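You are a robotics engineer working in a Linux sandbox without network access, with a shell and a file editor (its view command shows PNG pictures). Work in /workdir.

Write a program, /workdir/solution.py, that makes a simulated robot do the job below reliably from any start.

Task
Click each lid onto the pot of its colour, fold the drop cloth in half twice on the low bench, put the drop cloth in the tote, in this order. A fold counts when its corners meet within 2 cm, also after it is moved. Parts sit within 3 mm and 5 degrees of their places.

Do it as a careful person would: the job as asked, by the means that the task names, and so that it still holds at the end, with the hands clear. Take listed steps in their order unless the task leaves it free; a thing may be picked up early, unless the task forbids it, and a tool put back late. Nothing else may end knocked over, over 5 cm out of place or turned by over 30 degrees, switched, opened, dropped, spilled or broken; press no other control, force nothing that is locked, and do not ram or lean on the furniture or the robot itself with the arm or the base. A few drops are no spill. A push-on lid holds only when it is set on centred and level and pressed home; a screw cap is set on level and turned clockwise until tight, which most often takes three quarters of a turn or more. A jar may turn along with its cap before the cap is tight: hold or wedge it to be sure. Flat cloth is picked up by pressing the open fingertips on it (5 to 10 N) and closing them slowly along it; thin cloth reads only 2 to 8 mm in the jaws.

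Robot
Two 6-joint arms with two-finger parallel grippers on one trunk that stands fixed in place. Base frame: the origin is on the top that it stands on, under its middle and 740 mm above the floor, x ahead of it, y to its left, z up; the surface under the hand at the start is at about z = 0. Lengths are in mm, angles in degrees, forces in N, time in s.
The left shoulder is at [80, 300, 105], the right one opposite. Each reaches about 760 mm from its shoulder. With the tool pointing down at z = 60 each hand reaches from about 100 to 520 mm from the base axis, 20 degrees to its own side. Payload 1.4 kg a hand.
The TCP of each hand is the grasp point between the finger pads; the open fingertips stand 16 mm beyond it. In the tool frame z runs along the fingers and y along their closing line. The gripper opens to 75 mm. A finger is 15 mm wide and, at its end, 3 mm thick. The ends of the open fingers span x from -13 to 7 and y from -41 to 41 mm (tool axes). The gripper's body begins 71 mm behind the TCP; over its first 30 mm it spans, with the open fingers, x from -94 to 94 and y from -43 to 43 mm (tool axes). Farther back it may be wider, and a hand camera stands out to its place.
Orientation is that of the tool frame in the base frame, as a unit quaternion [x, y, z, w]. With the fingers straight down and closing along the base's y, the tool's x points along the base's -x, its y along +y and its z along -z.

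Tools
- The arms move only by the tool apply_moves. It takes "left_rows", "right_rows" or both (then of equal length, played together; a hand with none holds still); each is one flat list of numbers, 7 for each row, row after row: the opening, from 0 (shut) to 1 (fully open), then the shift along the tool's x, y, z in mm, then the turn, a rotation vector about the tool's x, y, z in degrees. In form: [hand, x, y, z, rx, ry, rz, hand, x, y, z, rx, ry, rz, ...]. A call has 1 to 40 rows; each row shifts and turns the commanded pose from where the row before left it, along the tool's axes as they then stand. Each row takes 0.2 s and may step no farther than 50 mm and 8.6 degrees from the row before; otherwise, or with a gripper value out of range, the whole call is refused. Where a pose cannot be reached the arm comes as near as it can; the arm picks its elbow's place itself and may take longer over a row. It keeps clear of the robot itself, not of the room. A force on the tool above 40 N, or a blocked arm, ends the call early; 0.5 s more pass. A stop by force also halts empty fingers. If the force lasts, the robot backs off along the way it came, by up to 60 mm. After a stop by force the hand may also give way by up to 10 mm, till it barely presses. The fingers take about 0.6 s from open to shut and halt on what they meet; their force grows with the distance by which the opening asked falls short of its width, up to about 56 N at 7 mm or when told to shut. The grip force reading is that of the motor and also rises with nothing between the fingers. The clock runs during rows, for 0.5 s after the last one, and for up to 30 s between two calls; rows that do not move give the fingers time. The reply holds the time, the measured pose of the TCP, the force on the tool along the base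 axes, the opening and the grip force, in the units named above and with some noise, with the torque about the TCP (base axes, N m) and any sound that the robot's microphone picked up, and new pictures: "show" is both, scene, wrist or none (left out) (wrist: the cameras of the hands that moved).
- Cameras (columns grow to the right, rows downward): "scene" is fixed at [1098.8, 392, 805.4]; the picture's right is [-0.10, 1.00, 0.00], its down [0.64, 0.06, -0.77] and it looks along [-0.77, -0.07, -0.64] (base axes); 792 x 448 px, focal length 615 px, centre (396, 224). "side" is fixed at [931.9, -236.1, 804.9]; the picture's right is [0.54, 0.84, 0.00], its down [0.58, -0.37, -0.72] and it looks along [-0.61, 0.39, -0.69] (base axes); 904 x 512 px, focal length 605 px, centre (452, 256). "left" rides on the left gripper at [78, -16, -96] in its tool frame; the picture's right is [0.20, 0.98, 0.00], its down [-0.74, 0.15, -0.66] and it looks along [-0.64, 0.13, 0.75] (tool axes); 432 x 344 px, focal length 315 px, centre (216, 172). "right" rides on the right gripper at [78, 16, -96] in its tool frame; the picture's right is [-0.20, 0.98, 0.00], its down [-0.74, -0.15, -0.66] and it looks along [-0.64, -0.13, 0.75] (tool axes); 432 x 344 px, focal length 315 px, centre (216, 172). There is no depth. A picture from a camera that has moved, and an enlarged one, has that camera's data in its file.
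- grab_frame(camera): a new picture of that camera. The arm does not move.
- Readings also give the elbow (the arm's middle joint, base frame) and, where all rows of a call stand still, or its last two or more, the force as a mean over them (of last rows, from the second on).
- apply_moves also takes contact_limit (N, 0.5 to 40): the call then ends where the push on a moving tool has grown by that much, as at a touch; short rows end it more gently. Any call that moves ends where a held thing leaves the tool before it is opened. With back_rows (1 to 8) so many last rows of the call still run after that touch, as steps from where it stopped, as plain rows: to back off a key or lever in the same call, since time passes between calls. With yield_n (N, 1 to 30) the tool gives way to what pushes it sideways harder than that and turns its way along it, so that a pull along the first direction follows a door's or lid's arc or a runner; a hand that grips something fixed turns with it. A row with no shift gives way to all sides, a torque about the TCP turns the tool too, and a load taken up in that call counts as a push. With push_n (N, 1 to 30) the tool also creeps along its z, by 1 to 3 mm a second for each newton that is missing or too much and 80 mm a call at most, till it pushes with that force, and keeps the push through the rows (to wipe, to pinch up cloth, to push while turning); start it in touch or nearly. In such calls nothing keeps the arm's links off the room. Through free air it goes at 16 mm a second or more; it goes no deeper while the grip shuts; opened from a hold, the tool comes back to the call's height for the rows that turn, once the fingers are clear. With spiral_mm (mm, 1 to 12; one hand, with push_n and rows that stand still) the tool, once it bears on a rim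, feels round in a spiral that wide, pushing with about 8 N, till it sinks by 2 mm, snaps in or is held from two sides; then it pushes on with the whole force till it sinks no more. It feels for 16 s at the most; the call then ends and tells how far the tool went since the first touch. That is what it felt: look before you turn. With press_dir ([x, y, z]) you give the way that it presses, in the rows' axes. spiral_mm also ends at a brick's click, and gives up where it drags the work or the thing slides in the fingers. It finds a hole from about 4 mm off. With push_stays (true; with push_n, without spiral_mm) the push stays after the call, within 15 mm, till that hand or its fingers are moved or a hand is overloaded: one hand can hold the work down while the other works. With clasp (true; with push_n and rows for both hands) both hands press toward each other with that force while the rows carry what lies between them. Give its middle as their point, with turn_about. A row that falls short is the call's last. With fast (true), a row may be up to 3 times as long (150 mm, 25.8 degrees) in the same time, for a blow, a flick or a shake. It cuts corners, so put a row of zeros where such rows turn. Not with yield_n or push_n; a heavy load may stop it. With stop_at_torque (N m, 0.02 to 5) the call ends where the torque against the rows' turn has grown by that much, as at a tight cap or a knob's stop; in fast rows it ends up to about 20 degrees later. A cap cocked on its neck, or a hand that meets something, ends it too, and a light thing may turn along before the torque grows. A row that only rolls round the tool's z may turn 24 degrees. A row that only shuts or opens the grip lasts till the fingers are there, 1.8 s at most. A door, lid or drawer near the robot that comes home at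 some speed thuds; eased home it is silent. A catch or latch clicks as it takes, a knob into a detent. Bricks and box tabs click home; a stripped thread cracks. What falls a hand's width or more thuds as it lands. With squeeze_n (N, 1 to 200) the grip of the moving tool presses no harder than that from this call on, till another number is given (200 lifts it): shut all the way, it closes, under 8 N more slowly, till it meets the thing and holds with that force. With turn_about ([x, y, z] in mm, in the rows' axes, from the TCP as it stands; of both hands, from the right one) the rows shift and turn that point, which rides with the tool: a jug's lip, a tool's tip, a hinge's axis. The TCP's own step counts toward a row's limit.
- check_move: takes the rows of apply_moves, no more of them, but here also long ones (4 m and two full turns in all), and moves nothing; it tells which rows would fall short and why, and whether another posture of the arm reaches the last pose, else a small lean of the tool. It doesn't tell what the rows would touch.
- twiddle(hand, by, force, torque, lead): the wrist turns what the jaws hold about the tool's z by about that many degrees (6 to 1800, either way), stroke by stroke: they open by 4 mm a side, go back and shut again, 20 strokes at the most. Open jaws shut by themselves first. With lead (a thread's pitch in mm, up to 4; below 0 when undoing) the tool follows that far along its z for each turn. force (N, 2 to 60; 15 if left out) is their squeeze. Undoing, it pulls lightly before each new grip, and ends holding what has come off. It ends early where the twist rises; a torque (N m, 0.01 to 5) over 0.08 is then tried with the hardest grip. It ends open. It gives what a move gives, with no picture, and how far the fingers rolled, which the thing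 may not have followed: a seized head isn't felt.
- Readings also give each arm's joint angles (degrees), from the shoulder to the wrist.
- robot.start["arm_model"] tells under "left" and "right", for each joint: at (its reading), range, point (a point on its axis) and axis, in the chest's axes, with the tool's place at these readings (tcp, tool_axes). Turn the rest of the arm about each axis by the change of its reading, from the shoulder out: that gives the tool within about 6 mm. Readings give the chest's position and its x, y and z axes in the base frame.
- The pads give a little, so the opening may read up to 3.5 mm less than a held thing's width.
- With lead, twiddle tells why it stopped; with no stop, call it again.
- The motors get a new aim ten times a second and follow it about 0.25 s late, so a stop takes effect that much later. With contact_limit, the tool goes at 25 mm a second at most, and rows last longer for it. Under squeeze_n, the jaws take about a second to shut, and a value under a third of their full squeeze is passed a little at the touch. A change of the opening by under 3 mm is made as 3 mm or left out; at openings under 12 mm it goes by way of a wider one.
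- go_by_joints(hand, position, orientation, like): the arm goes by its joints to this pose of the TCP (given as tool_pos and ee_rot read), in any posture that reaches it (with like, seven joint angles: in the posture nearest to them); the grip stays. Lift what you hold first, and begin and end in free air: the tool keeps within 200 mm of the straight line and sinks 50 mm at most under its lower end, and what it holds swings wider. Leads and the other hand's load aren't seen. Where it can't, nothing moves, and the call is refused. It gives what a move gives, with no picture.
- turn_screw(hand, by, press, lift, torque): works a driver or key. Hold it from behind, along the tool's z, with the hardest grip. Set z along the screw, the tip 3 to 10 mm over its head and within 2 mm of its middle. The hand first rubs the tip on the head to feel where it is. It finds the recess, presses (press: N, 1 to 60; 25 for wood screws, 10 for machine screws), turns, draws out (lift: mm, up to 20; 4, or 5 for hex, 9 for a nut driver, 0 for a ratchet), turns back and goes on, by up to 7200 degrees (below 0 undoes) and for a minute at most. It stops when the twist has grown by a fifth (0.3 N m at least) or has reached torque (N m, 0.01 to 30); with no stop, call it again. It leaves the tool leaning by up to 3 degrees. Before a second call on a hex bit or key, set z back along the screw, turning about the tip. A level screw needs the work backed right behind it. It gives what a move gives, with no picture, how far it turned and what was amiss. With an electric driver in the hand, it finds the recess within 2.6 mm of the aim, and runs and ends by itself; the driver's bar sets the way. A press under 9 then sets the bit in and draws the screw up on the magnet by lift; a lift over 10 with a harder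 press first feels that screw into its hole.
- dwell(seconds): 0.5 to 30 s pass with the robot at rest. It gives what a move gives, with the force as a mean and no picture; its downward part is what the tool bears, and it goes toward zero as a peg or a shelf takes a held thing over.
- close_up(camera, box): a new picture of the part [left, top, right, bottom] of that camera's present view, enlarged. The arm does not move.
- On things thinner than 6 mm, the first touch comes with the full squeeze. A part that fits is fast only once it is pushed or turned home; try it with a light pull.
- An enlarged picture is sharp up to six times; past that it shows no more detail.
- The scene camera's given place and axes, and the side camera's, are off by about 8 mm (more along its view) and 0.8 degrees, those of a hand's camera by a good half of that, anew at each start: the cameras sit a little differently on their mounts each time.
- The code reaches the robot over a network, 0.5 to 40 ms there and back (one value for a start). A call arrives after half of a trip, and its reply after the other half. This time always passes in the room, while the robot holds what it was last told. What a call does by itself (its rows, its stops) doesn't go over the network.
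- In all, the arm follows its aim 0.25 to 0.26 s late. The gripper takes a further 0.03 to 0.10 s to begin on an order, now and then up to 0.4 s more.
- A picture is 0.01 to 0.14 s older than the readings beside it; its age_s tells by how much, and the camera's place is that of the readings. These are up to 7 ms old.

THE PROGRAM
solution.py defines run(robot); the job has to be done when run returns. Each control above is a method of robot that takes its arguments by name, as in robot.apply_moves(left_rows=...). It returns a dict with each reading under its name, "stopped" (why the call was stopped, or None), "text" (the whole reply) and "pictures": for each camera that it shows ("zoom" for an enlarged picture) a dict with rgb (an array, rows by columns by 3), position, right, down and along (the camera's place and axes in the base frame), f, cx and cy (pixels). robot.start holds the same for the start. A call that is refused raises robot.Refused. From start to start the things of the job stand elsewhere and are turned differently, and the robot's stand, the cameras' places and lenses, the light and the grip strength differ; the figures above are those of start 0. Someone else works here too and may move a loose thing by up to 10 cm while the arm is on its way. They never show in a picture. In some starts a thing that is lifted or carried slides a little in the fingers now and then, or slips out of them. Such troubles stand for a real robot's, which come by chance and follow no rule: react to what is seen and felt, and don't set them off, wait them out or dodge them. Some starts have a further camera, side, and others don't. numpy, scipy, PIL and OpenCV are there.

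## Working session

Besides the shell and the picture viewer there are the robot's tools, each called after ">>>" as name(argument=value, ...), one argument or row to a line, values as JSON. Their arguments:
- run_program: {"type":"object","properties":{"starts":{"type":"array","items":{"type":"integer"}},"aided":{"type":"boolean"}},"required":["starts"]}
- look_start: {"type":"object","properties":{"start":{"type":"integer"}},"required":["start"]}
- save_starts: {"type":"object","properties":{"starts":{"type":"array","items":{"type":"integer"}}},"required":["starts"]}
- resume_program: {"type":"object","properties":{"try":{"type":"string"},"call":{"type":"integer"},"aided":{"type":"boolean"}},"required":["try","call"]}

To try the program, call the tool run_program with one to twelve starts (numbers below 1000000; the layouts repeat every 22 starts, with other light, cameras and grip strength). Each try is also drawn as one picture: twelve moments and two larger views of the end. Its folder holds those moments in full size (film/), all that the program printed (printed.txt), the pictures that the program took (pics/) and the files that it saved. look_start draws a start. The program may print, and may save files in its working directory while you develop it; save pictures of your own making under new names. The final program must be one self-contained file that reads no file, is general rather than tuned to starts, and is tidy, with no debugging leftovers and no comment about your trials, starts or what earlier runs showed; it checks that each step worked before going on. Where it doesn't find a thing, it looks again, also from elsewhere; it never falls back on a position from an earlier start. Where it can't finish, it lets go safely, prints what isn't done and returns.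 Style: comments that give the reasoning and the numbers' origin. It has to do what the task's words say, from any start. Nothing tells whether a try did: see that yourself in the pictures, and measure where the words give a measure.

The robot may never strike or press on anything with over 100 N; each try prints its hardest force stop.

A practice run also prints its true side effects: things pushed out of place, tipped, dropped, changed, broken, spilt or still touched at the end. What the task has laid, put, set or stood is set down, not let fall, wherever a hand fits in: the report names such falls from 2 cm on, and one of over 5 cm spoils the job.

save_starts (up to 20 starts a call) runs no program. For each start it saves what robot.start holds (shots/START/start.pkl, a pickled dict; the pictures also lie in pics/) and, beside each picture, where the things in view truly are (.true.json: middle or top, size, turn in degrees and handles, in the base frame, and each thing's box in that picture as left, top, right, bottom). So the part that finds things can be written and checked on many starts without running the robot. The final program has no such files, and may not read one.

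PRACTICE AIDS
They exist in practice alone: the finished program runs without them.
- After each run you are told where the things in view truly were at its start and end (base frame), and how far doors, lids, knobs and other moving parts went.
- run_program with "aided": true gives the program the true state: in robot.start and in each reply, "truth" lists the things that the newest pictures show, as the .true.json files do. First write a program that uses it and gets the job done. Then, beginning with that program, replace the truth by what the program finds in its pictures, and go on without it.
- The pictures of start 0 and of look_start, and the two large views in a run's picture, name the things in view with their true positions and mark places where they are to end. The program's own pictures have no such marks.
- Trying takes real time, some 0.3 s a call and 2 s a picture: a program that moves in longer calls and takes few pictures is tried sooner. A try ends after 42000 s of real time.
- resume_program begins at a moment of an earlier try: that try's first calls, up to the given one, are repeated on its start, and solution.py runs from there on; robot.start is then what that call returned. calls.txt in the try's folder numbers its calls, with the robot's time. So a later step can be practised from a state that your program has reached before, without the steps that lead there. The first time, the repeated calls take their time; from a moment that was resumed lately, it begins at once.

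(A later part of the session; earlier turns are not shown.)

```bash
cd /workdir; sed -n 1,330p src/i_fold.py | cut -c1-170
```

```text
# ----------------------------------------------------------------------------
# Folding: the cloth hangs by one edge, its lower half is dragged onto the bench,
# and the hands come back over it to the lower edge.
# ----------------------------------------------------------------------------

HALF_LONG = LENGTH / 2 - 4  # the bend takes up a little
# A hanging edge digs in and rolls under, unless it is dragged for about 100 mm while it barely
# bears on the bench. The hands' way for that: ahead of where the edge comes to lie, and up from
# where it just touches.
DRAG_WAY = ((-85, 8), (115, -52))
# For the second fold the hands lift the far side and so drag the near one toward them, to about
# this far from where the far side lay. There the far hand reaches it.
DRAGGED = 190.0
# The hands' stops, as ahead, in from the side's ends, up and the share of their turn: from where
# the far side lay, and then from the near one. The arc keeps the cloth taut, or it would crease
# short of its middle. The side itself stays slack, or its hem would stay flopped over.
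SIDE_WAY = ((35, 30, 45, 0), (0, 30, 110, 0.1), (-30, 30, 190, 0.25))
ARC_OVER = ((-155, 30, 150, 0.45), (-105, 30, 125, 0.65))
ARC_DOWN = ((-80, 30, 98, 0.85), (-58, 28, 64, 1), (-42, 22, 40, 1))
# How far in and across the hands aim off the lower corners, to make up for how cloth drops. The first
# fold's far corner is also kept 10 mm back, since the second fold rolls it out by about twice that.
AIM_NEAR, AIM_FAR, AIM_AGAIN = (-5, 5), (9, -4), (2, -5.5)
CREEP = (0, 2.5)  # half of what the upper layers slide on their way into the tote
# The corners have to meet within 20 mm. For the top one the stack's height takes some of that.
SPREAD_ALLOWED, GAP_ALLOWED = 18.0, 16.0
TWO_LAYERS, ONE_LAYER = 1.65, 1.95  # in the jaws, two hardly ever read less and one seldom more
PATIENCE = 7000.0  # s on the robot's clock, after which the cloth gets no new attempt
ATTEMPT = 1300.0  # s that one may take


def outline_fits(charts, frames, pairs):
    """For each frame, how many of these pairs of places show cloth and wood, in this order."""
    # 1 is cloth, -1 wood, 0 unseen.
    evidence = np.clip(sum(2 * chart.cloth - chart.seen for chart in charts), -1, 1)
    return sum(np.maximum(np.minimum(charts[0].at(evidence, frames(*inner)),
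                                     -charts[0].at(evidence, frames(*outer))), 0)
               for inner, outer in pairs)


def fit_edge(charts, frame, width):
    """The frame near this one whose open edge and sides part cloth from wood best, or None."""
    ahead, across, skew = grid(np.arange(-100, 171, 5), np.arange(-70, 71, 5), np.arange(-32, 33, 2) * DEG)
    frames = Frames(frame(ahead, width / 2 + across), frame.yaw + skew, frame.side)
    frames.origin = frames(0, -width / 2)
    if not charts:
        return None
    pairs = [((7, at), (-7, at)) for at in np.linspace(10, width - 10, 20)]
    pairs += [((at, side + way), (at, side - way)) for at in np.linspace(10, 100, 7)
              for side, way in ((0, 7), (width, -7))]
    fits = outline_fits(charts, frames, pairs)
    fits -= np.abs(across) / 60  # with no side in view, the cloth is where it was meant to be
    near = fits > fits.max() - 1
    note('fit', fits.max(), near.sum(), frames.origin[near].mean(0), frames.origin[near].std(0), frames.yaw[near].mean() / DEG)
    if fits.max() < 8:
        return None
    return Frames(frames.origin[near].mean(0), frames.yaw[near].mean(), frame.side)


class Folder(Spreader):
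    # A frame's origin is the far hand's corner of an edge; the rest of the cloth lies ahead.

    def inward(self, arm, frame):
        """The bisector of the edge's corner on this arm's side."""
        return frame.yaw + (1 if arm is self.far else -1) * frame.side * np.pi / 4

    def corner_of(self, arm, frame, width):
        return Corner(frame(0, width * (arm is self.near)), self.inward(arm, frame))

    def beside(self, corner, offset):
        """The way so far in and across from a corner; mirrored if the near arm is the right one."""
        return turn(2, corner.inward) @ [offset[0], offset[1] * self.near.side, 0]

    def frame_of(self, corners):
        """The frame whose edge runs between these two corners, and that edge's length."""
        far, near, side = corners[self.far].place, corners[self.near].place, self.near.side
        return Frames(at_height(far, 0), heading(near - far) - side * np.pi / 2, side), norm(near - far)

    def side_of(self, frame):
        """The frame of the far side of the cloth that is folded once."""
        return Frames(frame(HALF_LONG), frame.yaw + frame.side * np.pi / 2, frame.side)

    def fence(self, arm, frame, span):
        """The way from this hand to the other one on an edge."""
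        return frame(0, span if arm is self.far else -span) - frame(0)

    def strain_at_corner(self, arm, frames, width, pinch, **options):
        corner = self.corner_of(arm, frames, width)
        return self.strain_at_bench(arm, pinch.place(corner), corner.inward + pinch.yaw, spread=15,
                                    opening=pinch.opening, alone=True, **options)[0]

    def strain_at_edge(self, frames):
        return sum(self.strain_at_corner(arm, frames, WIDTH, nip(1, frames.side), both_ways=True,
                                         fence=self.fence(arm, frames, SHORT)) for arm in self.arms)

    def strain_at_end(self, frames):
        """At the end of the second fold the far arm is stretched and its wrist wound up, and the
        near arm is cramped."""
        side = self.side_of(frames)
        far, near = ((side(DRAGGED - 17, across) - arm.base)[..., :2]
                     for arm, across in ((self.far, 17), (self.near, HALF_LONG - 17)))
        roll = np.abs(wrap(heading(far) - frames.yaw + frames.side * np.pi / 4)) / DEG
        return (shortfall(-norm(far), -600, -750) / 8 + shortfall(norm(near), 260, 195) / 8
                + shortfall(-roll, -100, -150) / 4)

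    def strain_of_both_folds(self, frames):
        side = self.side_of(frames)
        return self.strain_at_edge(frames) + self.strain_at_end(frames) + sum(
            self.strain_at_corner(arm, side, HALF_LONG, nip(2, -side.side)) for arm in self.arms)

    def plan_fold(self):
        """The frame in which the cloth's lower edge is to lie."""
        def lying(f):
            # No finger comes to the fold's near end, so that may lie right at the bench's edge.
            rooms = [np.min([self.room(f(ahead, share * WIDTH), 45 * share) for share in np.linspace(0, 1, 4)], 0)
                     for ahead in (DRAG_WAY[0][0], -10, LENGTH / 4, LENGTH / 2)]
            return self.strain_at_end(f) + shortfall(rooms[0], 30, -5) / 5 + sum(
                shortfall(room, 50, 12) / 5 + shortfall(room, 25, 12) for room in rooms[1:])

        def holding(f):
            # If it must be, a hand begins its drag a little late.
            return sum(self.strain_aloft(arm, f(0.54 * LONG, across, 0.45 * LONG))
                       + np.minimum(*(self.strain_aloft(arm, f(DRAG_WAY[0][0] + late, across, LONG - 20)) + late / 2
                                      for late in (0, 30)))
                       for arm, across in ((self.far, 22), (self.near, WIDTH - 22)))

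        def folding(f):
            return sum(self.strain_of_both_folds(Frames(f(ahead), f.yaw, f.side))
                       for ahead in (-10, 15)) / 2 - self.strain_at_end(f)

        return cheapest(self.frames(np.arange(-45, 46, 5), 10), lying, holding, folding)

    def carry_edge(self, frame, width, span, stops, sags=(0, 0), **options):
        """Takes the held edge through these places (ahead, up); each hand lower by its sag."""
        ways = {arm: [frame(ahead, (width + side * span) / 2, up - sag) for ahead, up in stops]
                for arm, side, sag in zip((self.far, self.near), (-1, 1), sags)}
        self.carry(ways, **options)

    def look_back(self, arm, frame, width):
        """The hand turns about its fingertips till its camera sees the lower edge."""
        yaw, lean, swing = grid(np.arange(60, 151, 10), np.arange(-30, 46, 10), np.arange(-45, 46, 10))
        inward = np.sign(self.inward(arm, frame) - frame.yaw)
        tools = tool_axes(frame.yaw + inward * yaw * DEG, lean * DEG, swing * DEG)
        q, mount = arm.for_tip(arm.tip, tools), self.mounts[arm]
        edge = frame(*grid(np.array([-40, 20, 80]), np.linspace(-30, width + 30, 9)))
        seen = (edge - arm.tip) @ tools @ mount.tool.T + mount.tcp + mount.tool @ TIP
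        # The shut fingers hide a wedge below their tips.
        across, down = np.moveaxis(mount.pixel(seen) - mount.pixel(mount.tcp + mount.tool @ TIP), -1, 0)
        share = (mount.shows(seen, 8) & (np.abs(across) > 0.6 * down + 15)).mean(1)
        cost = (30 * (1 - share) + yaw / 30 + np.hypot(lean, swing) / 20
                + shortfall(arm.room_in_joints(q) / DEG, 12, 5)
                + shortfall(self.gap_between(arm, q), 40, 20) / 4)
        best = cost.argmin()
        note('look back', arm.name, cost[best], share[best], yaw[best], lean[best], swing[best])
        if np.isfinite(cost[best]) and share[best] > 0.15:
            _, axes = pose_line(arm.pose, (arm.pose[0], tools[best]))
            path = arm.for_tip(arm.tip, axes)
            self.follow({arm: path if arm.room_in_joints(path).min() > 0 else joint_line(arm.q, q[best])})
            return self.hand_shot(arm)
        return None

    def lay_lower_half(self, frame, width, span, hang, sags, wishes):
        """Gives the frame in which the lower edge has come to lie, if it shows."""
        (back, high), (ahead, low) = DRAG_WAY
        self.carry_edge(frame, width, span, [(back, hang + 30)], sags, wishes=wishes, speed=180,
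                        rest=2, ease=GENTLY)
        see(self, 'hang')
        for stops in ([(back + 3, hang + high), (ahead, hang + low), (0.55 * hang, 0.5 * hang)],
                      [(0.38 * hang, 0.28 * hang)]):
            self.carry_edge(frame, width, span, stops, sags, speed=130)
            shots = [self.look_back(arm, frame, width) for arm in (self.far, self.near)]
            laid = fit_edge([self.chart(shot, frame(50, width / 2), width / 2 + 130, 2.5)
                             for shot in shots if shot], frame, width)
            if laid:
                break
        see(self, 'half')
        return laid

    def chart_below(self, arm, corner, half, jutting):
        """The view of a corner from a hand that holds cloth inward of it, jutting out of the jaws."""
        chart = self.chart(self.hand_shot(arm), corner.place, half, 0.9)
        chart.hide(arm.tip - jutting * along(corner.inward), along(corner.inward))
        return chart

    def leaves_layer(self, arm, corner):
        """Raises a pinch, inward so that it draws at nothing, and tells whether cloth still lies there."""
        inward = along(corner.inward)
        self.carry({arm: [arm.tip + 30 * UP + 45 * inward]}, speed=80)
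        chart = self.chart_below(arm, corner, 70, 28)
        offsets = chart.places - corner.place
        wedge = offsets @ inward > np.abs(offsets @ np.cross(UP, inward)) - 8
        note('behind', chart.cloth[wedge].sum() * chart.step ** 2, 'of', chart.seen[wedge].sum())
        see(self, 'raised', arm, corner, False)
        return chart.cloth[wedge].sum() * chart.step ** 2 > 100

    def approach_stack(self, arm, corner, pinch, **options):
        """Brings the open fingers over a corner that lies about there. Gives it as seen, and
        their attitude."""
        sure = False
        for _ in range(4):
            tool, chart = self.approach(arm, corner, pinch, **options)
            seen = chart.stack(corner, 40)
            if seen and norm(seen.place - corner.place) < 25 and (seen.hemmed or not self.stowed):
                chart.anchor(seen)
                return seen, tool
            if self.stowed or sure and not seen:
                return corner, tool  # from close by, a pot or the tote's wall hides it
            if not seen:
                self.set_jaws({arm: JAW})
                shot = self.look_at(arm, corner.place, corner.inward, self.drapes(50))
                seen = shot and self.chart(shot, corner.place, 170).stack(corner, 105)
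                sure = bool(seen) or self.room(corner.place) < 80
            corner = seen or corner
        raise Trouble("a corner of the cloth is not in sight")

    def take_stack(self, arm, corner, pinch, whole=False, **options):
        """Pinches a stack's corner; if told to, checks that no layer is left. Gives the corner as seen."""
        ease = 0.0
        for tilt, deeper in pinch.tries:
            variant = pinch.altered(tilt - ease, deeper)
            corner, tool = self.approach_stack(arm, corner, variant, **options)
            if not self.close_on(arm, corner, variant, tool):
                ease += 2.5 * whole  # the inner fingertip may have floated
                continue
            tip = arm.tip
            if not whole or arm.opening > TWO_LAYERS and not self.leaves_layer(arm, corner):
                return corner
            self.carry({arm: [at_height(tip, 18), at_height(tip, 7)]}, speed=50, rest=1)
            self.let_go([arm], 45)
            self.pat({arm: corner})
            ease -= 0.5
        raise Trouble("a corner of the cloth is not to be had")

    def take_top(self, arm, stack, lowest=None):
        """Skims a stack's top layer, or all down to that corner. Gives the stack as seen."""
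        if lowest is None:
            lowest = 13 * along(stack.inward) if stack.top is None else (stack.top + stack.top_tip) / 2
        return self.take_stack(arm, stack, skim(self.near.side, lowest), spread=15, both_ways=True)

    def find_lower_corners(self, frame, width, span):
        """The hands creep back toward the lower edge till their cameras have its corners from
        close by. The held edge stays slack; taut, its hem would flop over and dig in."""
        found = {}
        for ahead, up in ((75, 50), (50, 35), (35, 25)):
            self.carry_edge(frame, width, span - 16, [(ahead, up)], speed=80)
            shifts = []
            for arm in self.arms:
                expected = self.corner_of(arm, frame, width)
                chart = self.chart_below(arm, expected, 115, 8)
                corner = chart.stack(expected, 45 if found else 70)
                note('lower', arm.name, expected.place, corner)
                if corner:
                    shifts.append(corner.place - expected.place)
                if corner and corner.hemmed:
                    corner.under = max(2, 1.5 * chart.missing(corner) - 6.5) * along(corner.inward)[None]
                    found[arm] = corner
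            if shifts:
                frame = Frames(frame.origin + np.mean(shifts, 0), frame.yaw, frame.side)
        note('tucks', [norm(corner.under[0]).round() for corner in found.values()])
        return {arm: corner for arm, corner in found.items() if norm(corner.under[0]) < 18}

    def span_of(self, width):
        """The hands' distance when they hold an edge of this width."""
        return width - sum(arm.hold.inset[0] for arm in self.arms)

    def double_over(self, frame, width, strain, both_ways=False):
        """Brings the held edge over the lower one. Gives that one's corners, if they lie flat
        and where the strain of what follows is low."""
        arms, span, hang = (self.far, self.near), self.span_of(width), LONG - 11
        wishes = {arm: self.plan_touch(arm, frame(25, (width + side * span) / 2),
                                       self.inward(arm, frame) + arm.hold.yaw, alone=True, both_ways=both_ways,
                                       fence=self.fence(arm, frame, span))
                  for arm, side in zip(arms, (-1, 1))}
        aimed, missed, least = frame, [], strain(frame)[0]
        sags = np.zeros(2)  # how much lower each hand must go
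        for attempt in range(7):
            if self.near.tip[2] < 300:
                self.carry_edge(aimed, width, span - 15, [(60, 120), (130, 0.75 * hang), (20, hang + 30)],
                                wishes=wishes, speed=180)
            laid = self.lay_lower_half(aimed, width, span, hang, sags, wishes) or frame
            if max(norm(laid(0, at) - frame(0, at)) for at in (0, width)) < 50 + 10 * attempt:
                # Held cloth hangs straight down, so the hands must stay lower than they are
                # ahead, or the bend rolls too far.
                stops = [(0.5 * hang, 0.45 * hang), (0.3 * hang, 0.26 * hang)]
                self.carry_edge(laid, width, span - 16, stops[int(laid.measure(self.near.tip)[0] < 0.4 * hang):],
                                speed=130)
                lower = self.find_lower_corners(laid, width, span)
                missed += [arm for arm in arms if arm not in lower]
                if max(map(missed.count, arms)) > 1:
                    break
                if len(lower) == 2:
                    laid = self.frame_of(lower)[0]
                    note('strain', strain(laid)[0], 'planned', least)
                    if strain(laid)[0] < least + 10 * (1 + attempt):
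                        return lower
            # A side that hangs short touches late, and so lands too far ahead.
            ahead, across = np.transpose([frame.measure(laid(0, at)) - [0, at] for at in (0, width)])
            note('laid', ahead, across, 'sags', sags)
            # It lands 2 mm farther back for each mm of sag, and a tilt swings it sideways.
            change = np.clip(sags + 0.45 * ahead, -45, 85) - sags
            sags = sags + change
            aimed = Frames(aimed(0, -across.mean() - 1.5 * (change[0] - change[1])), frame.yaw, frame.side)
        # Either that hold is twisted after all, or the corner below it has a lasting crease.
        max(arms, key=missed.count).hold.fit = False
        return None

    def change_ends(self, lower):
        """The hands put their worn holds down and nip the lower corners. Gives their distance."""
        frame, width = self.frame_of(lower)
        self.carry_edge(frame, width, self.span_of(width), [(130, 80), (145, 30)], speed=130)
        self.let_go(self.arms, 45)
        see(self, 'put')
        self.pat(lower)
        taken = {arm: self.take_stack(arm, lower[arm], nip(1, frame.side), spread=15, both_ways=True,
                                      fence=self.fence(arm, frame, width - 20))
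                 for arm in (self.far, self.near)}
        for arm in self.arms:
            arm.hold.neat = arm.hold.fit = True
        see(self, 'nipped')
        return self.frame_of(taken)[1]

    def lower_onto(self, lower, layers, shifts, drawn=False):
        """Brings the held corners down so far beside these. If the held cloth may have drawn the
        lower one along, its corners are sought anew. Gives them."""
        def tips(up):
            return {arm: c.place + shifts[arm] + turn(2, c.inward) @ arm.hold.inset + (up + layers) * UP + self.floor
                    for arm, c in lower.items()}

        self.carry({arm: [tip] for arm, tip in tips(16).items()}, speed=50, rest=1)
```

```bash
cd /workdir; sed -n 331,640p src/i_fold.py | cut -c1-170
```

```text
        note('before', [lower[arm].place for arm in lower])
        if drawn:
            lower = {arm: self.chart_below(arm, corner, 80, 8).stack(corner, 14) or corner
                     for arm, corner in lower.items()}
        self.carry({arm: [tip] for arm, tip in tips(7).items()}, speed=50, rest=1)
        for arm, tip in tips(5).items():
            self.settle(arm, tip, 2, 3)
            note('placed', arm.name, arm.tip - tip, 'yaw off', wrap(yaw_of(arm.pose[1]) - lower[arm].inward - arm.hold.yaw) / DEG, 'inset', arm.hold.inset, 'lower', lower
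            see(self, 'placed', arm, lower[arm])
        return lower

    def pat(self, corners):
        """A pinch leaves its corner curled up. The hands stroke it outward and down."""
        def move(speed, *stops):
            self.carry({arm: [c.place + self.floor + inset * along(c.inward) + up * UP for inset, up in stops]
                        for arm, c in corners.items()}, speed=speed, rest=1)

        self.set_jaws({arm: 14 for arm in corners}, 2)
        move(90, (46, 40), (44, 19))
        move(40, (20, 10), (14, 3))
        for arm in corners:
            self.bear(arm, -6 * UP)
            note('pat', arm.name, (arm.tip - corners[arm].place) @ turn(2, corners[arm].inward), self.reply[arm.name + '_force'])
            self.bear(arm, 0 * UP, 2)
        move(90, (12, 20), (20, 45))
        self.set_jaws({arm: 45 for arm in corners})

    # -- checking the corners ---------------------------------------------------

    def measure_stack(self, arm, corner, layers):
        """A stack's corner as seen from above, with its top layer's if that shows."""
        self.set_jaws({arm: JAW})
        for distance, reach in ((220, 45), (340, 110), (220, 45)):
            shot = self.look_at(arm, corner.place + 20 * along(corner.inward), corner.inward,
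                                self.drapes(35), distance, plumb=True)
            seen = shot and self.chart(shot, corner.place, reach + 80).stack(corner, reach)
            corner = seen or corner
            if seen and distance < 300:
                shot = self.enlarge(shot, box_corners(corner.place + 35 * along(corner.inward), [70, 70, 5]))
                chart = self.chart(shot, corner.place, 110, 0.5, layers * LAYER - 1)
                corner = chart.stack(corner, 15) or corner
                chart.read_layers(corner)
                corner.under, corner.height = corner.under[:0], 2 + 1.3 * layers
                see(self, 'measured %s' % (None if corner.top is None else corner.top @ turn(2, corner.inward)), arm, corner, False)
                return corner
        return Corner(corner.place, corner.inward)

    def look_over(self, arm, lower, layers, single=True):
        """Measures what has just been laid on the lower corner. The hand still stands about as it
        did when it saw that one, so its camera tells where the covered corners lie. Beside a
        single new layer, the lower tips that still show tell it better."""
        chart = self.chart(self.hand_shot(arm), lower.place, 100, 0.6, LAYER)
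        seen = chart.stack(lower, 40) or Corner(lower.place, lower.inward)
        see(self, 'over %s' % ((seen.place - lower.place) @ turn(2, lower.inward)), arm, lower, False)
        stack = self.measure_stack(arm, seen, layers)
        shift = seen.place - lower.place + chart.shift_of_tips(seen, stack.tips)
        stack.cover(lower.under - (shift_onto(stack.lower_tips, lower.tips, shift) if single else shift))
        note('gap', arm.name, stack.gap, 'spread', spread_of(stack.rest), 'tuck', stack.tuck, 'known', (stack.known @ turn(2, stack.inward))[:, :2].round().astype(int).to
        return stack

    def begin_anew(self, why, arm=None, stack=None):
        """Gives up an attempt that has gone badly, if there is time for another. Hung by the top
        corner of a stack, the cloth opens out soonest."""
        note('ANEW', why)
        if self.reply["clock"] < PATIENCE - ATTEMPT:
            if stack:
                self.take_top(arm, stack)
                arm.hold.neat = True
                if self.stowed:
                    self.hoist(arm)
            raise Trouble(why)

    def fold_once(self):
        """Gives the two pairs of open corners."""
        if self.stowed:
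            self.take_out()
        frame = self.plan_fold()
        for _ in range(3):
            self.take_short_edge()
            save(self, 'short')
            lower = self.double_over(frame, WIDTH, self.strain_at_edge, both_ways=True)
            if lower:
                width = self.change_ends(lower)
                save(self, 'nipped', width=width, frame=frame)
                lower = self.double_over(frame, width, self.strain_of_both_folds)
            if lower:
                break
        else:
            raise Trouble("the cloth's lower edge does not lie flat")
        return self.match_corners(lower)

    def match_corners(self, lower):
        """Lays the held corners on these, and checks that they meet."""
        far, near = self.far, self.near
        shifts = {far: self.beside(lower[far], AIM_FAR), near: self.beside(lower[near], AIM_NEAR)}
        lower = self.lower_onto(lower, 2, shifts, drawn=True)
        self.let_go(self.arms, 45)
        self.pat({arm: Corner(corner.place + shifts[arm] / 2, corner.inward) for arm, corner in lower.items()})
        stacks = {arm: self.look_over(arm, lower[arm], 2) for arm in self.arms}
        see(self, 'patted')
        self.among(self.drapes(50), lambda: self.park(stacks[far].place[None], [far]))
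        note('pairs', [spread_of(stacks[arm].pair) for arm in (near, far)])
        if spread_of(stacks[near].pair) > SPREAD_ALLOWED or spread_of(stacks[far].pair) > SPREAD_ALLOWED + 6:
            self.begin_anew("the first fold's corners do not meet", near, stacks[near])
        save(self, 'once', lower=stacks)
        return stacks

    # -- the second fold ------------------------------------------------------

    def upright(self, arm, tip, yaw, last, beside=None, fence=None):
        """The posture for the fingertips at this place and about this yaw that tilts the hand
        least, and keeps off the other arm's posture or behind a fence."""
        off, tilt, way = grid(np.arange(-45, 46, 15), np.arange(0, 61, 6), np.arange(0, 360, 20))
        tools = (from_rotvec(np.cross(along(way * DEG), UP) * tilt[:, None] * DEG)
                 @ tool_axes(yaw + off * DEG))
        # Out of reach, the hand stays short of the place.
        for short in (0, 15, 30, 45, 60):
            q = arm.for_tip(tip - short * unit(at_height(tip - arm.base, 0)), tools)
            cost = (np.abs(off) / 5 + tilt / 8 + shortfall(arm.room_in_joints(q) / DEG, 14, 5) / 2
                    + np.nan_to_num(norm(q - last)) / (30 * DEG))
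            if fence is not None:
                cost += shortfall(norm(fence) - self.bulge(arm, tools, fence, 10), 90, 40) / 8
            good = np.isfinite(cost)
            q, cost = q[good], cost[good]
            if good.any():
                cost += shortfall(self.clearance(arm, q, 30, touch=30), 20, 5) / 3
                if beside is not None:
                    cost += shortfall(self.gap_between(arm, q, beside), 35, 5) / 3
            if np.isfinite(cost).any():
                return q[cost.argmin()]
        raise Trouble(f"the {arm.name} hand finds no room over the cloth")

    def turn_over(self, side, stops, speed=100):
        """Takes the held side through its stops: the far and the near hand's places, and how much
        of the turn is done. A nip stays untwisted if its hand makes a quarter turn on the way."""
        far, near = self.far, self.near
        postures = {arm: [arm.q] for arm in (far, near)}
        for far_tip, near_tip, turned in stops:
            yaws = {arm: self.inward(arm, side) + 2 * turned * (side.yaw - self.inward(arm, side))
                    - side.side * np.pi / 2 for arm in postures}
            postures[far].append(self.upright(far, far_tip, yaws[far], postures[far][-1],
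                                              fence=near_tip - far_tip))
            postures[near].append(self.upright(near, near_tip, yaws[near], postures[near][-1],
                                               beside=postures[far][-1]))
        paths = {arm: through(postures[arm], 10) for arm in postures}
        note('turn', stops[-1], 'gap', self.gap_between(far, paths[far], paths[near]).min(), [np.arccos(-a.forward(paths[a][9::10])[1][:, 2, 2]) / DEG for a in paths])
        if not self.follow(paths, speed, rest=1):
            raise Trouble(f"the cloth was not carried through: {self.stop}")

    def turn_side(self, side, stops):
        """The same for stops that are given from the side's frame."""
        self.turn_over(side, [(side(ahead, inset, up), side(ahead, HALF_LONG - inset, up), turned)
                              for ahead, inset, up, turned in stops])

    def take_side(self, side, stack):
        """Nips the far side's two corners: the open ones first, since the other pinch draws at
        the cloth and could part them. Gives the side's frame as seen."""
        far, near, pinch = self.far, self.near, nip(2, -side.side)
        corners = {arm: self.corner_of(arm, side, HALF_LONG) for arm in self.arms}
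        between = nip(2, -side.side, stack.pair.mean(0) - 2.5 * along(stack.inward))
        seen = self.take_stack(near, corners[near], between, whole=True, spread=15)
        corners[far].place += seen.place - corners[near].place
        corners[near], place = seen, pinch.place(corners[far])
        tool = self.plan_touch(far, place, corners[far].inward + pinch.yaw, spread=25,
                               opening=pinch.opening, alone=True)
        aside = self.upright(near, between.place(seen) + 14 * UP, yaw_of(near.pose[1]), near.q,
                             beside=far.for_tip(place + 20 * UP, tool))
        self.follow({near: joint_line(near.q, aside)}, 80)
        corners[far] = self.take_stack(far, corners[far], pinch, spread=25)
        side, width = self.frame_of(corners)
        return Frames(side(0, (width - HALF_LONG) / 2), side.yaw, side.side)

    def find_stacks(self, side):
        """The hands creep down their arc while their cameras find the lower side's corners."""
        edge, found = Frames(side(DRAGGED), side.yaw + np.pi, -side.side), {}
        for stop in ARC_DOWN:
            self.turn_side(Frames(edge.origin, side.yaw, side.side), [stop])
            for arm in self.arms:
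                expected = self.corner_of(arm, edge, HALF_LONG)
                seen = self.chart(self.hand_shot(arm), expected.place, 110, 1.0).stack(expected, 45)
                if seen:
                    found[arm] = seen
            if found:
                edge.origin = edge.origin + np.mean([
                    corner.place - self.corner_of(arm, edge, HALF_LONG).place for arm, corner in found.items()], 0)
            see(self, 'creep')
        return {arm: found.get(arm) or self.corner_of(arm, edge, HALF_LONG) for arm in self.arms}

    def fold_again(self, stacks):
        """Gives the corners of the side where the two halves meet."""
        side = self.take_side(self.side_of(self.frame_of(stacks)[0]), stacks[self.far])
        see(self, 'side')
        self.turn_side(side, SIDE_WAY)
        see(self, 'dragged')
        self.turn_side(Frames(side(DRAGGED), side.yaw, side.side), ARC_OVER)
        lower = self.find_stacks(side)
        stack = self.end_fold(lower, stacks[self.near].pair)
        see(self, 'laid')
        save(self, 'twice', lower={**lower, self.near: stack})
        lower[self.near] = self.match_stack(self.near, stack)[0]
        return lower

    def end_fold(self, lower, pair):
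        """Lays the held side on this one, which has that pair of open corners. Gives their stack."""
        far, near = self.far, self.near
        # The open corners matter most, so the hands go by them.
        edge, width = self.frame_of(lower)
        edge.origin = edge(0, width - HALF_LONG)
        # The far hand lets go first, so that the side is never taut between the two. It goes 18 mm
        # too far out, since the cloth that it has gathered does not spread again.
        self.turn_over(edge, [(edge(-30, 12, 24), edge(-30, HALF_LONG - 31, 23), 1)])
        far.wish = far.pose[1]
        self.carry({far: [edge(-28, 4, 14)]}, speed=50, rest=1)
        self.lift_off([far])
        self.carry({far: [at_height(far.tip, 110)]})
        self.among(self.drapes(50), lambda: self.park(lower[far].place[None], [far]))
        self.follow({near: joint_line(near.q, self.upright(near, near.tip, yaw_of(near.pose[1]), near.q))}, 80)
        near.wish = near.pose[1]
        if near.opening < max(TWO_LAYERS, near.hold.thickness - 0.35):
            self.begin_anew("a corner of the cloth has slipped out of the fingers")
        near.hold.inset[1] *= -1  # the nip has turned over
        # From a little farther in, the held corners do not hide the lower ones. These may be drawn along.
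        corner = lower[near]
        for back, up, reach in ((12, 21, 65), (5, 13, 25)):
            self.carry({near: [corner.place + self.beside(corner, AIM_AGAIN) + self.floor
                               + turn(2, corner.inward) @ (near.hold.inset + [back, 0, up])]}, speed=50, rest=1)
            chart = self.chart_below(near, corner, reach + 60, 20)
            corner = chart.stack(corner, reach) or corner
        corner.under = pair + chart.shift_of_tips(corner, pair) - self.beside(corner, CREEP)
        self.lower_onto({near: corner}, 5, {near: corner.under.mean(0) + self.beside(corner, AIM_AGAIN)})
        self.lift_off([near])
        see(self, 'let', near, corner)
        self.pat({near: Corner(corner.place + corner.under.mean(0), corner.inward)})
        return self.look_over(near, corner, 4, single=False)

    def look_under(self, arm, stack, single):
        """Folds the held top of a stack back. Gives the rest, with all its corners as covered ones."""
        # A layer that only rides on the held one would flop over if it were lifted high.
        inward, apex, back = along(stack.inward), stack.place + self.floor, 90 if single else 58
        self.carry({arm: [arm.tip + back * (0.2 * inward + 0.3 * UP), apex + back * (inward + 0.55 * UP)]},
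                   speed=80, rest=1)
        shot = self.enlarge(self.hand_shot(arm), box_corners(apex + 25 * inward, [60, 60, 5]))
        chart = self.chart(shot, apex, 110, 0.5, LAYER)
        chart.hide(arm.tip - 18 * inward, inward)
        rest = chart.stack(stack, 30) or Corner(stack.place, stack.inward)
        chart.read_layers(rest)
        # With a layer gone, each edge of the outline has stayed or moved inward.
        pair, shift = stack.under[:2], -np.maximum((rest.place - stack.place) @ rest.edges.T, 0) @ rest.edges
        if single:
            shift = shift_onto(stack.lower_tips, rest.tips, shift)
        else:
            # If both upper layers have come up, the outermost tip belongs to the lowest two.
            sure = 1.0 if arm.opening > ONE_LAYER else 0.4
            shift += sure * (rest.outermost(rest.tips) - rest.outermost(pair) - shift)
        rest.cover(pair + shift)
        rest.under = rest.known
        note('rest spread', spread_of(rest.under), 'tuck', rest.tuck, 'known', (rest.under @ turn(2, rest.inward))[:, :2].round().astype(int).tolist())
        see(self, 'under %s' % (None if rest.top is None else rest.top @ turn(2, rest.inward)), arm, rest, False)
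        return rest

    def lay_top_again(self, arm, stack, single):
        """Lifts a stack's top layer, or else all down to the outermost, and lays that on the middle
        of the other corners. Gives the stack."""
        seen = self.take_top(arm, stack, None if single else stack.outermost(stack.tips))
        rest = self.look_under(arm, seen, single)
        shift = middle_of(rest.under) - 3 * along(rest.inward)  # a pinched tip rather drops short
        self.lower_onto({arm: rest}, 4, {arm: shift})
        self.let_go([arm], 45)
        self.pat({arm: Corner(rest.place + shift, rest.inward)})
        return self.look_over(arm, rest, 4, single)

    def match_stack(self, arm, stack):
        """Moves the upper ones of the four open corners till all meet. Gives the stack, and whether they do."""
        # On the bench, and while moves are left, some room is kept for the errors still to come.
        for spare in (0, 0, 0, 0) if self.stowed else (1.5, 1.5, 1, 0, 0, 0):
            loose = spread_of(stack.rest) > SPREAD_ALLOWED - spare
            if not loose and stack.gap < GAP_ALLOWED - spare:
                break
            # An outermost corner that is far from the two lowest is the third layer's.
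            third = loose and not self.stowed and norm(stack.under[:2] - stack.outermost(stack.tips)).min() > 7
            note('match', 'loose', loose, 'third', third, 'gap', stack.gap)
            if not third and (stack.gap < GAP_ALLOWED - spare or spread_of(stack.rest) > SPREAD_ALLOWED + 8):
                break
            try:
                stack = self.lay_top_again(arm, stack, single=not third)
            except Trouble:
                if arm.hold:
                    raise
                break
            see(self, 'squared')
        meet = spread_of(stack.rest) < SPREAD_ALLOWED and stack.gap < GAP_ALLOWED
        if not meet:
            self.begin_anew("the cloth's corners do not meet", arm, stack)
        return stack, meet

    def lift_off(self, arms):
        """Opens the jaws just enough for the cloth to drop out, and draws the hands straight up."""
        self.set_jaws({arm: 20 for arm in arms}, 2)
        for arm in arms:
            arm.hold = None
            arm.wish = arm.pose[1]
        self.carry({arm: [arm.tip + 45 * UP] for arm in arms}, speed=80)
        self.set_jaws({arm: 45 for arm in arms})
```

```bash
cd /workdir; cat src/j_stow.py | cut -c1-170; cat src/f_hands.py | cut -c1-170
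```

```text
# ----------------------------------------------------------------------------
# Stowing: only one arm reaches into the tote. Hung from one hand the layers would fan out,
# so the hand drags the cloth over the rim, where friction keeps them together. It leads the
# cloth by the corner where both folds meet: the rim would part the layers of an open edge.
# ----------------------------------------------------------------------------

# A packet is the frame of the folded cloth's middle. Its leading corner lies at -QUARTER.
QUARTER = np.array([WIDTH / 4, HALF_LONG / 2])
HITCH = 175.0  # dragged, the cloth turns like a trailer of this length
SWING = 72 * DEG  # pulled more sideways than this, it would fold over
# The fingertips' way from the tote's middle: toward its far wall, along it, and up. It enters at
# one end and swings the cloth round toward the other, till its long side lies along the tote's.
# A lower hand would draw the tote along.
WAY_IN = np.array([(-150, -95, 105), (-60, -95, 115), (25, -85, 110)])
WAY_ROUND = np.array([(75, -48, 90), (96, 40, 70), (88, 116, 30)])
STOWED = (32, 32)  # where that leaves the cloth's middle


def trail(tip, tail, stops):
    """Where the cloth's tail is at each of the hand's next stops."""
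    tails = []
    for stop in stops:
        for tip in np.linspace(tip, stop, 10):
            tail = tip + HITCH * unit(at_height(tail - tip, 0))
        tails.append(tail)
    return np.array(tails)


class Stower(Folder):
    def packet_of(self, lower):
        frame, width = self.frame_of(lower)
        return Frames(frame(-QUARTER[0], width / 2), frame.yaw, frame.side)

    @staticmethod
    def packet_corner(packet, side):
        """The leading corner (-1) or the open ones (1)."""
        return Corner(packet(*side * QUARTER), packet.yaw + packet.side * np.pi / 4 + np.pi * (side > 0))

    def tote_frame(self, side):
        """The tote's middle, with the way ahead to its far long wall."""
        ahead = self.tote.axes[:, 1] * np.sign(self.tote.axes[:, 1] @ (self.tote.place - self.middle))
        return Frames(at_height(self.tote.place, 0), heading(ahead), side)

    # -- lining the cloth up with the tote --------------------------------------

    def find_packet(self, expected):
        """The folded cloth as the fixed cameras show it, about there."""
        self.among(self.drapes(50), lambda: self.park(square_round(expected.origin, 120, 60, 0)))
        charts = [self.chart(shot, expected.origin, 270, 2.5, 2 * LAYER)
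                  for shot in self.fixed_shots(box_corners(expected.origin, [250, 250, 5]))]
        ahead, across, turned = grid(*[np.arange(-100, 101, 5)] * 2, np.arange(-81, 82, 3) * DEG)
        packets = Frames(expected(ahead, across), expected.yaw + turned, expected.side)
        pairs = [(QUARTER * (out + at * out[::-1]) - 9 * out, QUARTER * (out + at * out[::-1]) + 9 * out)
                 for out in RING[::12, :2] for at in np.linspace(-0.8, 0.8, 7)]
        fits = outline_fits(charts, packets, pairs)
        best = fits > fits.max() - 1
        note('packet', fits.max(), best.sum(), packets.origin[best].mean(0), packets.yaw[best].mean() / DEG, 'expected', expected.origin, expected.yaw / DEG)
        if fits.max() < 9:
            return expected
        return Frames(packets.origin[best].mean(0), packets.yaw[best].mean(), expected.side)

    def shove(self, packet):
        """Slides and turns the cloth so that its leading corner points to the tote and is easy to take.
        Gives about where it lies then, or None if it is better left alone."""
        x, y, share = grid(*[np.arange(-200, 201, 25)] * 2, np.array([0, 0.5, 0.75, 1]))
        shifts = np.c_[x, y, 0 * x]
        middles, entry = packet.origin + shifts, self.tote_frame(packet.side)(*WAY_IN[1])
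        off = wrap(heading(entry - middles) - heading(packet(*-QUARTER) - packet.origin))
        corners = self.packet_corner(Frames(middles, packet.yaw + share * off, packet.side), -1)
        moved, reach = shifts.any(1) | (share > 0), norm((middles - self.near.base)[:, :2])
        cost = (self.strain_at_bench(self.stower, hitch(1).place(corners), corners.inward + np.pi / 2,
                                     15, True, 41, alone=True)[0] / 2
                + shortfall(self.room(middles, 30), norm(QUARTER) + 25, 0) / 4
                + np.abs((1 - share) * off) / (12 * DEG) + norm(shifts) / 40
                + moved * (3 + shortfall(reach, 270, 0) / 10 + shortfall(-reach, -430, -2000) / 10))
        note('room', cost[~moved], cost.min(), shifts[cost.argmin()], share[cost.argmin()], off[cost.argmin()] / DEG)
        self.set_jaws({self.near: 55})
        for k in np.argsort(cost)[:60]:
            if not moved[k]:
                break
            if self.slide(self.near, packet.origin + LAYER * UP, shifts[k], 12, cloth=self.drapes(35),
                          twist=share[k] * off[k]):
                see(self, 'shoved')
                # Unless both fingertips bear alike, the cloth lags behind their turn.
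                return Frames(middles[k], packet.yaw + 0.7 * share[k] * off[k], packet.side)
        return None

    def line_up(self, packet):
        packet = self.find_packet(packet)
        for _ in range(3):
            shoved = self.shove(packet)
            if not shoved:
                break
            packet = self.find_packet(shoved)
        return packet

    def way_to_tote(self, tip, tail, tote):
        """The hand's stops, round the cloth till that trails behind it, and on over the rim."""
        stops = [at_height(tip, 15)]
        for goal in WAY_IN:
            while tote.measure(stops[-1])[0] < goal[0] - 25 and len(stops) < 30:
                pull = heading(stops[-1] - tail)
                swing = np.clip(wrap(heading(tote(*goal) - stops[-1]) - pull), -SWING, SWING)
                tip = stops[-1] + 50 * along(pull + swing)
                tail = tip + HITCH * unit(at_height(tail - tip, 0))
                stops.append(at_height(tip, np.clip(150 - self.from_tote(tip), 28, goal[2])))
        return np.array(stops)

    def leading_side(self, corner, tote):
        """The side from which to nip this corner, so that the way winds the wrist up less."""
        tail = corner.place + HITCH * along(corner.inward)
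        stops = self.way_to_tote(corner.place, tail, tote)
        rolls = heading(trail(corner.place, tail, stops) - stops) - heading(stops - self.stower.base)
        return min((-1, 1), key=lambda side: np.abs(wrap(rolls + side * np.pi / 2)).max())

    # -- over the rim -----------------------------------------------------------

    def drag(self, arm, stops, tail):
        """Leads the cloth through these stops. The hand turns along with the cloth, whose tail
        is at first in this place. Gives where it is then."""
        postures = [arm.q]
        for stop, tail in zip(stops, trail(arm.tip, tail, stops)):
            postures.append(self.upright(arm, stop, heading(tail - stop) + arm.hold.yaw, postures[-1]))
        note('clear', self.clearance(arm, through(postures, 12), touch=30).min())
        if not self.follow({arm: through(postures, 12)}, 90, rest=1):
            raise Trouble(f"the cloth was not carried through: {self.stop}")
        see(self, 'stow')
        return tail

    def cloth_on_rim(self):
        """How long a part of the tote's rim shows its colour to no fixed camera."""
        tote, middle = self.tote, Tote.HALF - Tote.WALL / 2
        turning = np.array([(1, 1), (-1, 1), (-1, -1), (1, -1), (1, 1)]) * middle
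        rim = tote.place + np.c_[through(turning, 25), np.full(100, Tote.HEIGHT)] @ tote.axes.T
        seen, blue = np.zeros((2, 100), bool)
        for shot in self.fixed_shots(box_corners(tote.place + 30 * UP, [220, 200, 30])):
            keep(self, shot, 'rim')
            near = rim[:, None] + np.vstack([4 * RING[::12], 9 * RING[::12], -8 * UP])
            seen |= shot.sees(rim)
            blue |= shot.sees(rim) & (shot.sample(shot.scores["blue"], near).max(1) > 0.4)
        note('rim', seen.sum(), np.flatnonzero(seen & ~blue))
        return (seen & ~blue).mean() * 4 * middle.sum()

    def stow(self, lower):
        """Puts the folded cloth in the tote, and sees that its corners still meet. Gives what is amiss."""
        self.look_for_tote()
        arm, packet = self.stower, self.line_up(self.find_packet(self.packet_of(lower)))
        corner, tote = self.packet_corner(packet, -1), self.tote_frame(packet.side)
        corner = self.take_stack(arm, corner, hitch(self.leading_side(corner, tote)), spread=20)
        see(self, 'scooped')
        tail = arm.tip + HITCH * along(corner.inward)
        stops = self.way_to_tote(arm.tip, tail, tote)
        note('way', np.array(stops).round().tolist())
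        tail = self.drag(arm, stops, tail)
        self.find_tote(self.tote.place)
        tail = self.drag(arm, self.tote_frame(packet.side)(*WAY_ROUND.T), tail)
        # Raising the hand draws the cloth's tail in.
        for up in (130, 170):
            if self.cloth_on_rim() <= 25:
                break
            self.drag(arm, [at_height(arm.tip, up), arm.tip], tail)
        self.lift_off([arm])
        self.stowed = True
        self.carry({arm: [at_height(arm.tip - 30 * unit(at_height(arm.tip - arm.base, 0)), 130)]})
        save(self, 'in', packet=packet)
        self.look_for_tote()
        see(self, 'stowed')
        tote = self.tote_frame(packet.side)
        stack = self.measure_stack(arm, self.packet_corner(Frames(tote(*STOWED), tote.yaw + np.pi, tote.side), 1), 4)
        note('tote gap', stack.gap, 'spread', spread_of(stack.rest), (stack.known @ turn(2, stack.inward))[:, :2].round().astype(int).tolist())
        meet = self.match_stack(arm, stack)[1]
        self.look_for_tote()
        see(self, 'end')
        if self.cloth_on_rim() > 25:
            self.begin_anew("the cloth hangs over the tote's rim")
            return ["the cloth hangs over the tote's rim"]
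        return [] if meet else ["the cloth's corners are not seen to meet"]


# ----------------------------------------------------------------------------
# Handling cloth: where the fingertips go matters, the hand's attitude less
# ----------------------------------------------------------------------------

PRESS = 7.0  # N with which the fingertips bear on cloth to pinch it


def posture(arm, tip, wish, seed, rounds=4):
    """Joint angles near the seed that bring the fingertips there, with the tool's axes as
    near to the wish as the joints' ranges let them be."""
    q = seed.copy()
    low, high = arm.ends(9 * DEG)
    high[2] = 45 * DEG  # bent further, the elbow brings the hand too near the arm's foot
    for _ in range(rounds):
        points, axes, tool = arm.chain(q)
        at = points[6] + tool @ TIP
        excess = np.clip(q, low, high) - q
        # Weights in mm per radian: attitude, joint ends, size of the step.
        slopes = np.vstack([np.cross(axes, at - points[:6]).T, 8 * axes.T,
                            np.diag(40.0 * (excess != 0)), 6 * np.eye(6)])
        misfit = np.r_[tip - at, 8 * to_rotvec(wish @ tool.T), 40 * excess, np.zeros(6)]
        step = np.linalg.lstsq(slopes, misfit, rcond=None)[0]
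        q += step / max(1, np.abs(step).max() / (4 * DEG))
    return q


def through(stops, count):
    """So many points on each leg of the way through these stops."""
    return np.vstack([np.linspace(a, b, count + 1)[1:] for a, b in zip(stops, stops[1:])])


def blend(start, end, shares):
    """Tool axes so far on the way from start to end."""
    return start @ from_rotvec(to_rotvec(start.swapaxes(-1, -2) @ end) * np.clip(shares, 0, 1)[:, None])


def yaw_of(tool):
    """The yaw of tool_axes."""
    return heading(tool[..., 1]) - np.pi / 2


class Layer:
    """Cloth that lies anywhere on the bench up to this height."""

    def __init__(self, height):
        self.height = height

    def distance(self, points):
        return points[..., 2] - self.height


class Drape:
    """Cloth that hangs from a hand."""

    def __init__(self, tip):
        self.tip = tip

    def distance(self, points):
        return post_distance(points, self.tip, 45, self.tip[2] - 20)


class Hands(LidFitter):
    stowed = False  # whether the cloth lies in the tote

    @property
    def floor(self):
        """The way up from the bench to what the cloth lies on."""
        return Tote.FLOOR * self.stowed * UP

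    # -- planning -------------------------------------------------------------

    def from_front(self, points):
        """How far these places lie from the bench's front edge, 230 mm beyond the board's middle."""
        return self.board_pose[0][0] + 230 - points[..., 0]

    def from_tote(self, points):
        return box_distance(points, self.tote.place, heading(self.tote.axes[:, 0]), np.r_[Tote.HALF, 999])

    def room(self, points, overhang=0.0):
        """How far these places lie from all that stands on the bench, and from its front edge."""
        if self.stowed:
            return -self.from_tote(points) - Tote.WALL
        # What stands on the board keeps 15 mm from its edge.
        above, points = points[..., 2] > 25, at_height(points, 0)
        gaps = [self.from_board(points) + 15 * above,
                self.from_tote(points), self.from_front(points) + overhang, points[..., 0] + 60,
                norm(points) - 60]
        gaps += [box_distance(points, at_height(arm.base, 0), 0, [45, 105, 999])
                 for arm in self.arms]
        gaps += [norm(points - at_height(lid.place, 0)) - Lid.RADIUS for lid in self.lids.values()]
        return np.min(gaps, 0)

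    def room_for_fingers(self, places, tools, opening):
        return np.minimum(*(self.room(places + side * (opening / 2 + 4) * tools[..., 1])
                            for side in (-1, 1)))

    @staticmethod
    def bulge(arm, tools, way, opening):
        """How far the hand stands out beyond its fingertips in this direction."""
        spheres = arm.hand_bulk(opening)
        return ((unit(way)[..., None, :] @ tools)[..., 0, :] @ (spheres[:, :3] - TIP).T
                + spheres[:, 3]).max(-1)

    def strain_aloft(self, arm, tips):
        """The cost of holding the fingertips at these places (N, 3) in the air."""
        leans = np.arange(0, 121, 12)
        tools = tool_axes(heading(tips - arm.base)[:, None] + 0 * leans, leans * DEG)
        q = arm.for_tip(tips[:, None], tools)
        cost = shortfall(arm.room_in_joints(q) / DEG, 20, 8) / 2 + leans / 60
        q = q[np.arange(len(q)), cost.argmin(1)]
        return (cost.min(1) + shortfall(self.clearance(arm, q, 0), 45, 15) / 10
                + shortfall(norm((tips - arm.base)[:, :2]), 270, 205) / 20
                + np.where(tips[:, 2] < 95, shortfall(self.from_tote(tips), 60, 25) / 8, 0))

    def strain_at_bench(self, arm, places, yaws, spread=30, both_ways=False, opening=50,
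                        fence=None, alone=False):
        """For each place the cost and the tool axes of the easiest way to touch it, facing
        within so many degrees of its yaw (or, both ways, of the opposite one). A fence is the
        way from there to where the other hand will be."""
        places, yaws = np.atleast_2d(places), np.atleast_1d(yaws)
        single = len(places) == 1
        off, back, lean = grid(np.arange(-spread, spread + 1, 5 if single else 15),
                               np.arange(1 + both_ways), np.arange(-20, 46, 5 if single else 10))
        tools = tool_axes(yaws[:, None] + (off + 180 * back) * DEG, lean * DEG + 0 * yaws[:, None])
        q = np.array([arm.for_tip(places[:, None] + up * UP, tools) for up in (0, 45)])
        cost = shortfall(arm.room_in_joints(q).min(0) / DEG, 14, 4)
        cost += np.abs(lean - 8) / 8 + np.abs(off) / 5 + 4 * back
        cost += shortfall(self.room_for_fingers(places[:, None], tools, opening), 25, 10) / 3
        if fence is not None:
            fence = np.atleast_2d(fence)[:, None]
            cost += shortfall(norm(fence) / 2 - self.bulge(arm, tools, fence, opening), 32, 20) / 2
        rows, best = np.arange(len(places))[:, None], np.argsort(cost)[:, :150 if single else 5]
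        q, cost = q[:, rows, best], cost[rows, best]
        cost += shortfall(self.clearance(arm, q[0], opening, touch=30), 25, 4) / 3
        if single and not alone:
            cost += shortfall(self.gap_between(arm, q).min(0), 35, 8) / 3
        return cost.min(1), tools[rows[:, 0], best[rows[:, 0], cost.argmin(1)]]

    def plan_touch(self, arm, place, yaw, **options):
        cost, tools = self.strain_at_bench(arm, place, yaw, **options)
        if np.isinf(cost[0]):
            raise Trouble(f"the cloth lies out of the {arm.name} hand's reach")
        return tools[0]

    # -- moving ---------------------------------------------------------------

    def tip_path(self, arm, tips, wish):
        """A joint path along these fingertip places. The attitude goes over to a new wish,
        and as the hand rises to fingers that point outward, which reach highest."""
        # The wrist cannot hold the hand up right in front of its own foot.
        out = (tips - arm.base) * [1, 1, 0]
        tips = tips + unit(out) * np.maximum(np.minimum(215, 120 + tips[:, 2] / 2) - norm(out), 0)[:, None]
        lows = pose_line((UP, arm.wish), (UP, wish), len(tips) + 1)[1][1:]
        # Rolled so, the jaws lie flat in the plane of the hanging cloth.
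        roll = -70 * DEG * np.sin(arm.hold.yaw) if arm.hold else 0.0
        highs = tool_axes(heading(tips - arm.base), 70 * DEG + 0 * tips[:, 2]) @ turn(2, roll)
        axes = blend(lows, highs, (tips[:, 2] - 130) / 380)
        path = [arm.q]
        for tip, wanted in zip(tips, blend(arm.pose[1], axes, np.arange(1, len(tips) + 1) / 20)):
            path.append(posture(arm, tip, wanted, path[-1]))
        place, tool = arm.forward(np.array(path[1:]))
        if norm(place + tool @ TIP - tips).max() > 40:
            raise Trouble(f"the {arm.name} arm cannot reach")

    def paths_for(self, ways, wishes):
        return {arm: self.tip_path(arm, through([arm.tip, *stops], max(4, 48 // len(stops))),
                                   (wishes or {}).get(arm, arm.wish)) for arm, stops in ways.items()}

    def carry(self, ways, wishes=None, speed=150.0, rest=0, ease=(2, 3)):
        """Moves these arms' fingertips together through their stops."""
        for _ in range(2):
            paths = self.paths_for(ways, wishes)
            note('carry', {a.name: ways[a][-1] for a in ways}, 'gap', [int(self.gap_between(a, paths[a], paths.get(self.other(a))).min()) for a in paths][0], 'clear', [in
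            for arm, wish in (wishes or {}).items():
                arm.wish = wish
            if self.follow(paths, speed, rest, ease):
                return
            # Where cloth gives in the jaws, the robot takes it for lost.
            if "left the tool" not in self.stop or any(arm.opening < 0.4 for arm in ways):
                break
        raise Trouble(f"the cloth was not carried through: {self.stop}")

    def look_at(self, arm, target, yaw, cloth, distance=270, plumb=False):
        """A steep picture of a place from about that far, facing about this way; None if the camera
        cannot get there. For a plumb one the hand may also swing sideways."""
        off, lean, swing, far = grid(np.arange(-90, 91, 15), np.arange(-25, 46, 10),
                                     np.arange(-45, 46, 15) if plumb else [0], np.arange(220, 461, 40))
        tools, mount = tool_axes(yaw + off * DEG, lean * DEG, swing * DEG), self.mounts[arm]
        sight = tools @ (mount.ray(mount.size * [0.5, 0.28]) @ mount.tool)
        q = arm.inverse(target - far[:, None] * sight - tools @ mount.mount[0], tools)
        cost = np.abs(off) / 12 + np.abs(swing) / 25 + np.abs(far - distance) / 30
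        cost += (30 if plumb else 12) * (1 + sight[:, 2])
        cost += shortfall(arm.room_in_joints(q) / DEG, 12, 4)
        # Pots and tote, 62 mm high, should not stand in the line of sight.
        cost += shortfall(self.room(target + 62 * sight / sight[:, 2:]), 45, -np.inf) / 6

        def go():
            free = np.flatnonzero(self.is_free(arm, q, 20))
            for k in free[np.argsort(cost[free])][:8]:
                path = self.route(arm, q[k])
                if path is not None and self.follow({arm: path}, 260):
                    return self.hand_shot(arm)
            return None

        return self.among(cloth, go)

    def press_on(self, arm, place, tool):
        """From just above: presses the fingertips on the cloth. False if one stands on a thing."""
        self.straight(arm, place + 7 * UP - tool @ TIP, tool, speed=50, rest=1)
        self.settle(arm, place + 6 * UP, 3, 3)
        self.dip(arm, arm.tip[2] - place[2])
        self.bear(arm, -PRESS * UP)
        arm.wish = tool
        note('pressed', arm.tip - place, self.reply[arm.name + '_force'], 'level', np.arcsin(arm.pose[1][2, 1]) / DEG)
        # The joints' friction adds up to 7 N to what the press reads.
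        if self.reply[arm.name + "_force"][2] > PRESS + 11:
            self.bear(arm, 0 * UP, 2)
            return False
        return True

    def sweep_finger(self, arm, sweep):
        """Narrows the jaws while the hand moves along, so that one fingertip stays where it is
        and the other goes about this way. The jaws follow only steps of over 3 mm."""
        place, tool = arm.pose
        line = at_height(tool[:, 1], 0) * np.sign(tool[:, 1] @ sweep)
        steps = norm(sweep) * np.r_[np.linspace(0, 1, int(norm(sweep) / 3.4) + 1)[1:], 1, 1]
        aims = self.aims_for(arm, arm.inverse(place + np.outer(steps, line) / 2, tool))
        self.send({arm: aims}, {arm: (arm.opening - steps) / JAW})

    def shut_on_cloth(self, arm, sweep):
        """Gives the width at which the jaws have halted."""
        if sweep.any():
            self.sweep_finger(arm, sweep)
        # Under squeeze_n the jaws shut slowly, and then keep squeezing as the cloth gives.
        # Rows that stand quite still would each wait for the fingers.
        stir = np.outer(np.arange(8) % 2, np.eye(6)[5]) * 0.3 * DEG
        if not self.send({arm: arm.aim + stir}, {arm: np.zeros(8)}, squeeze_n=50):
            self.bear(arm, -PRESS * UP)
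        for _ in range(2):
            if arm.squeeze < 42 and arm.opening > 0.3:
                self.send({arm: arm.aim + stir[:4]}, squeeze_n=50)
        self.bear(arm, 0 * UP, 2)
        note('shut', arm.tip, arm.opening, arm.squeeze)
        return arm.opening
```

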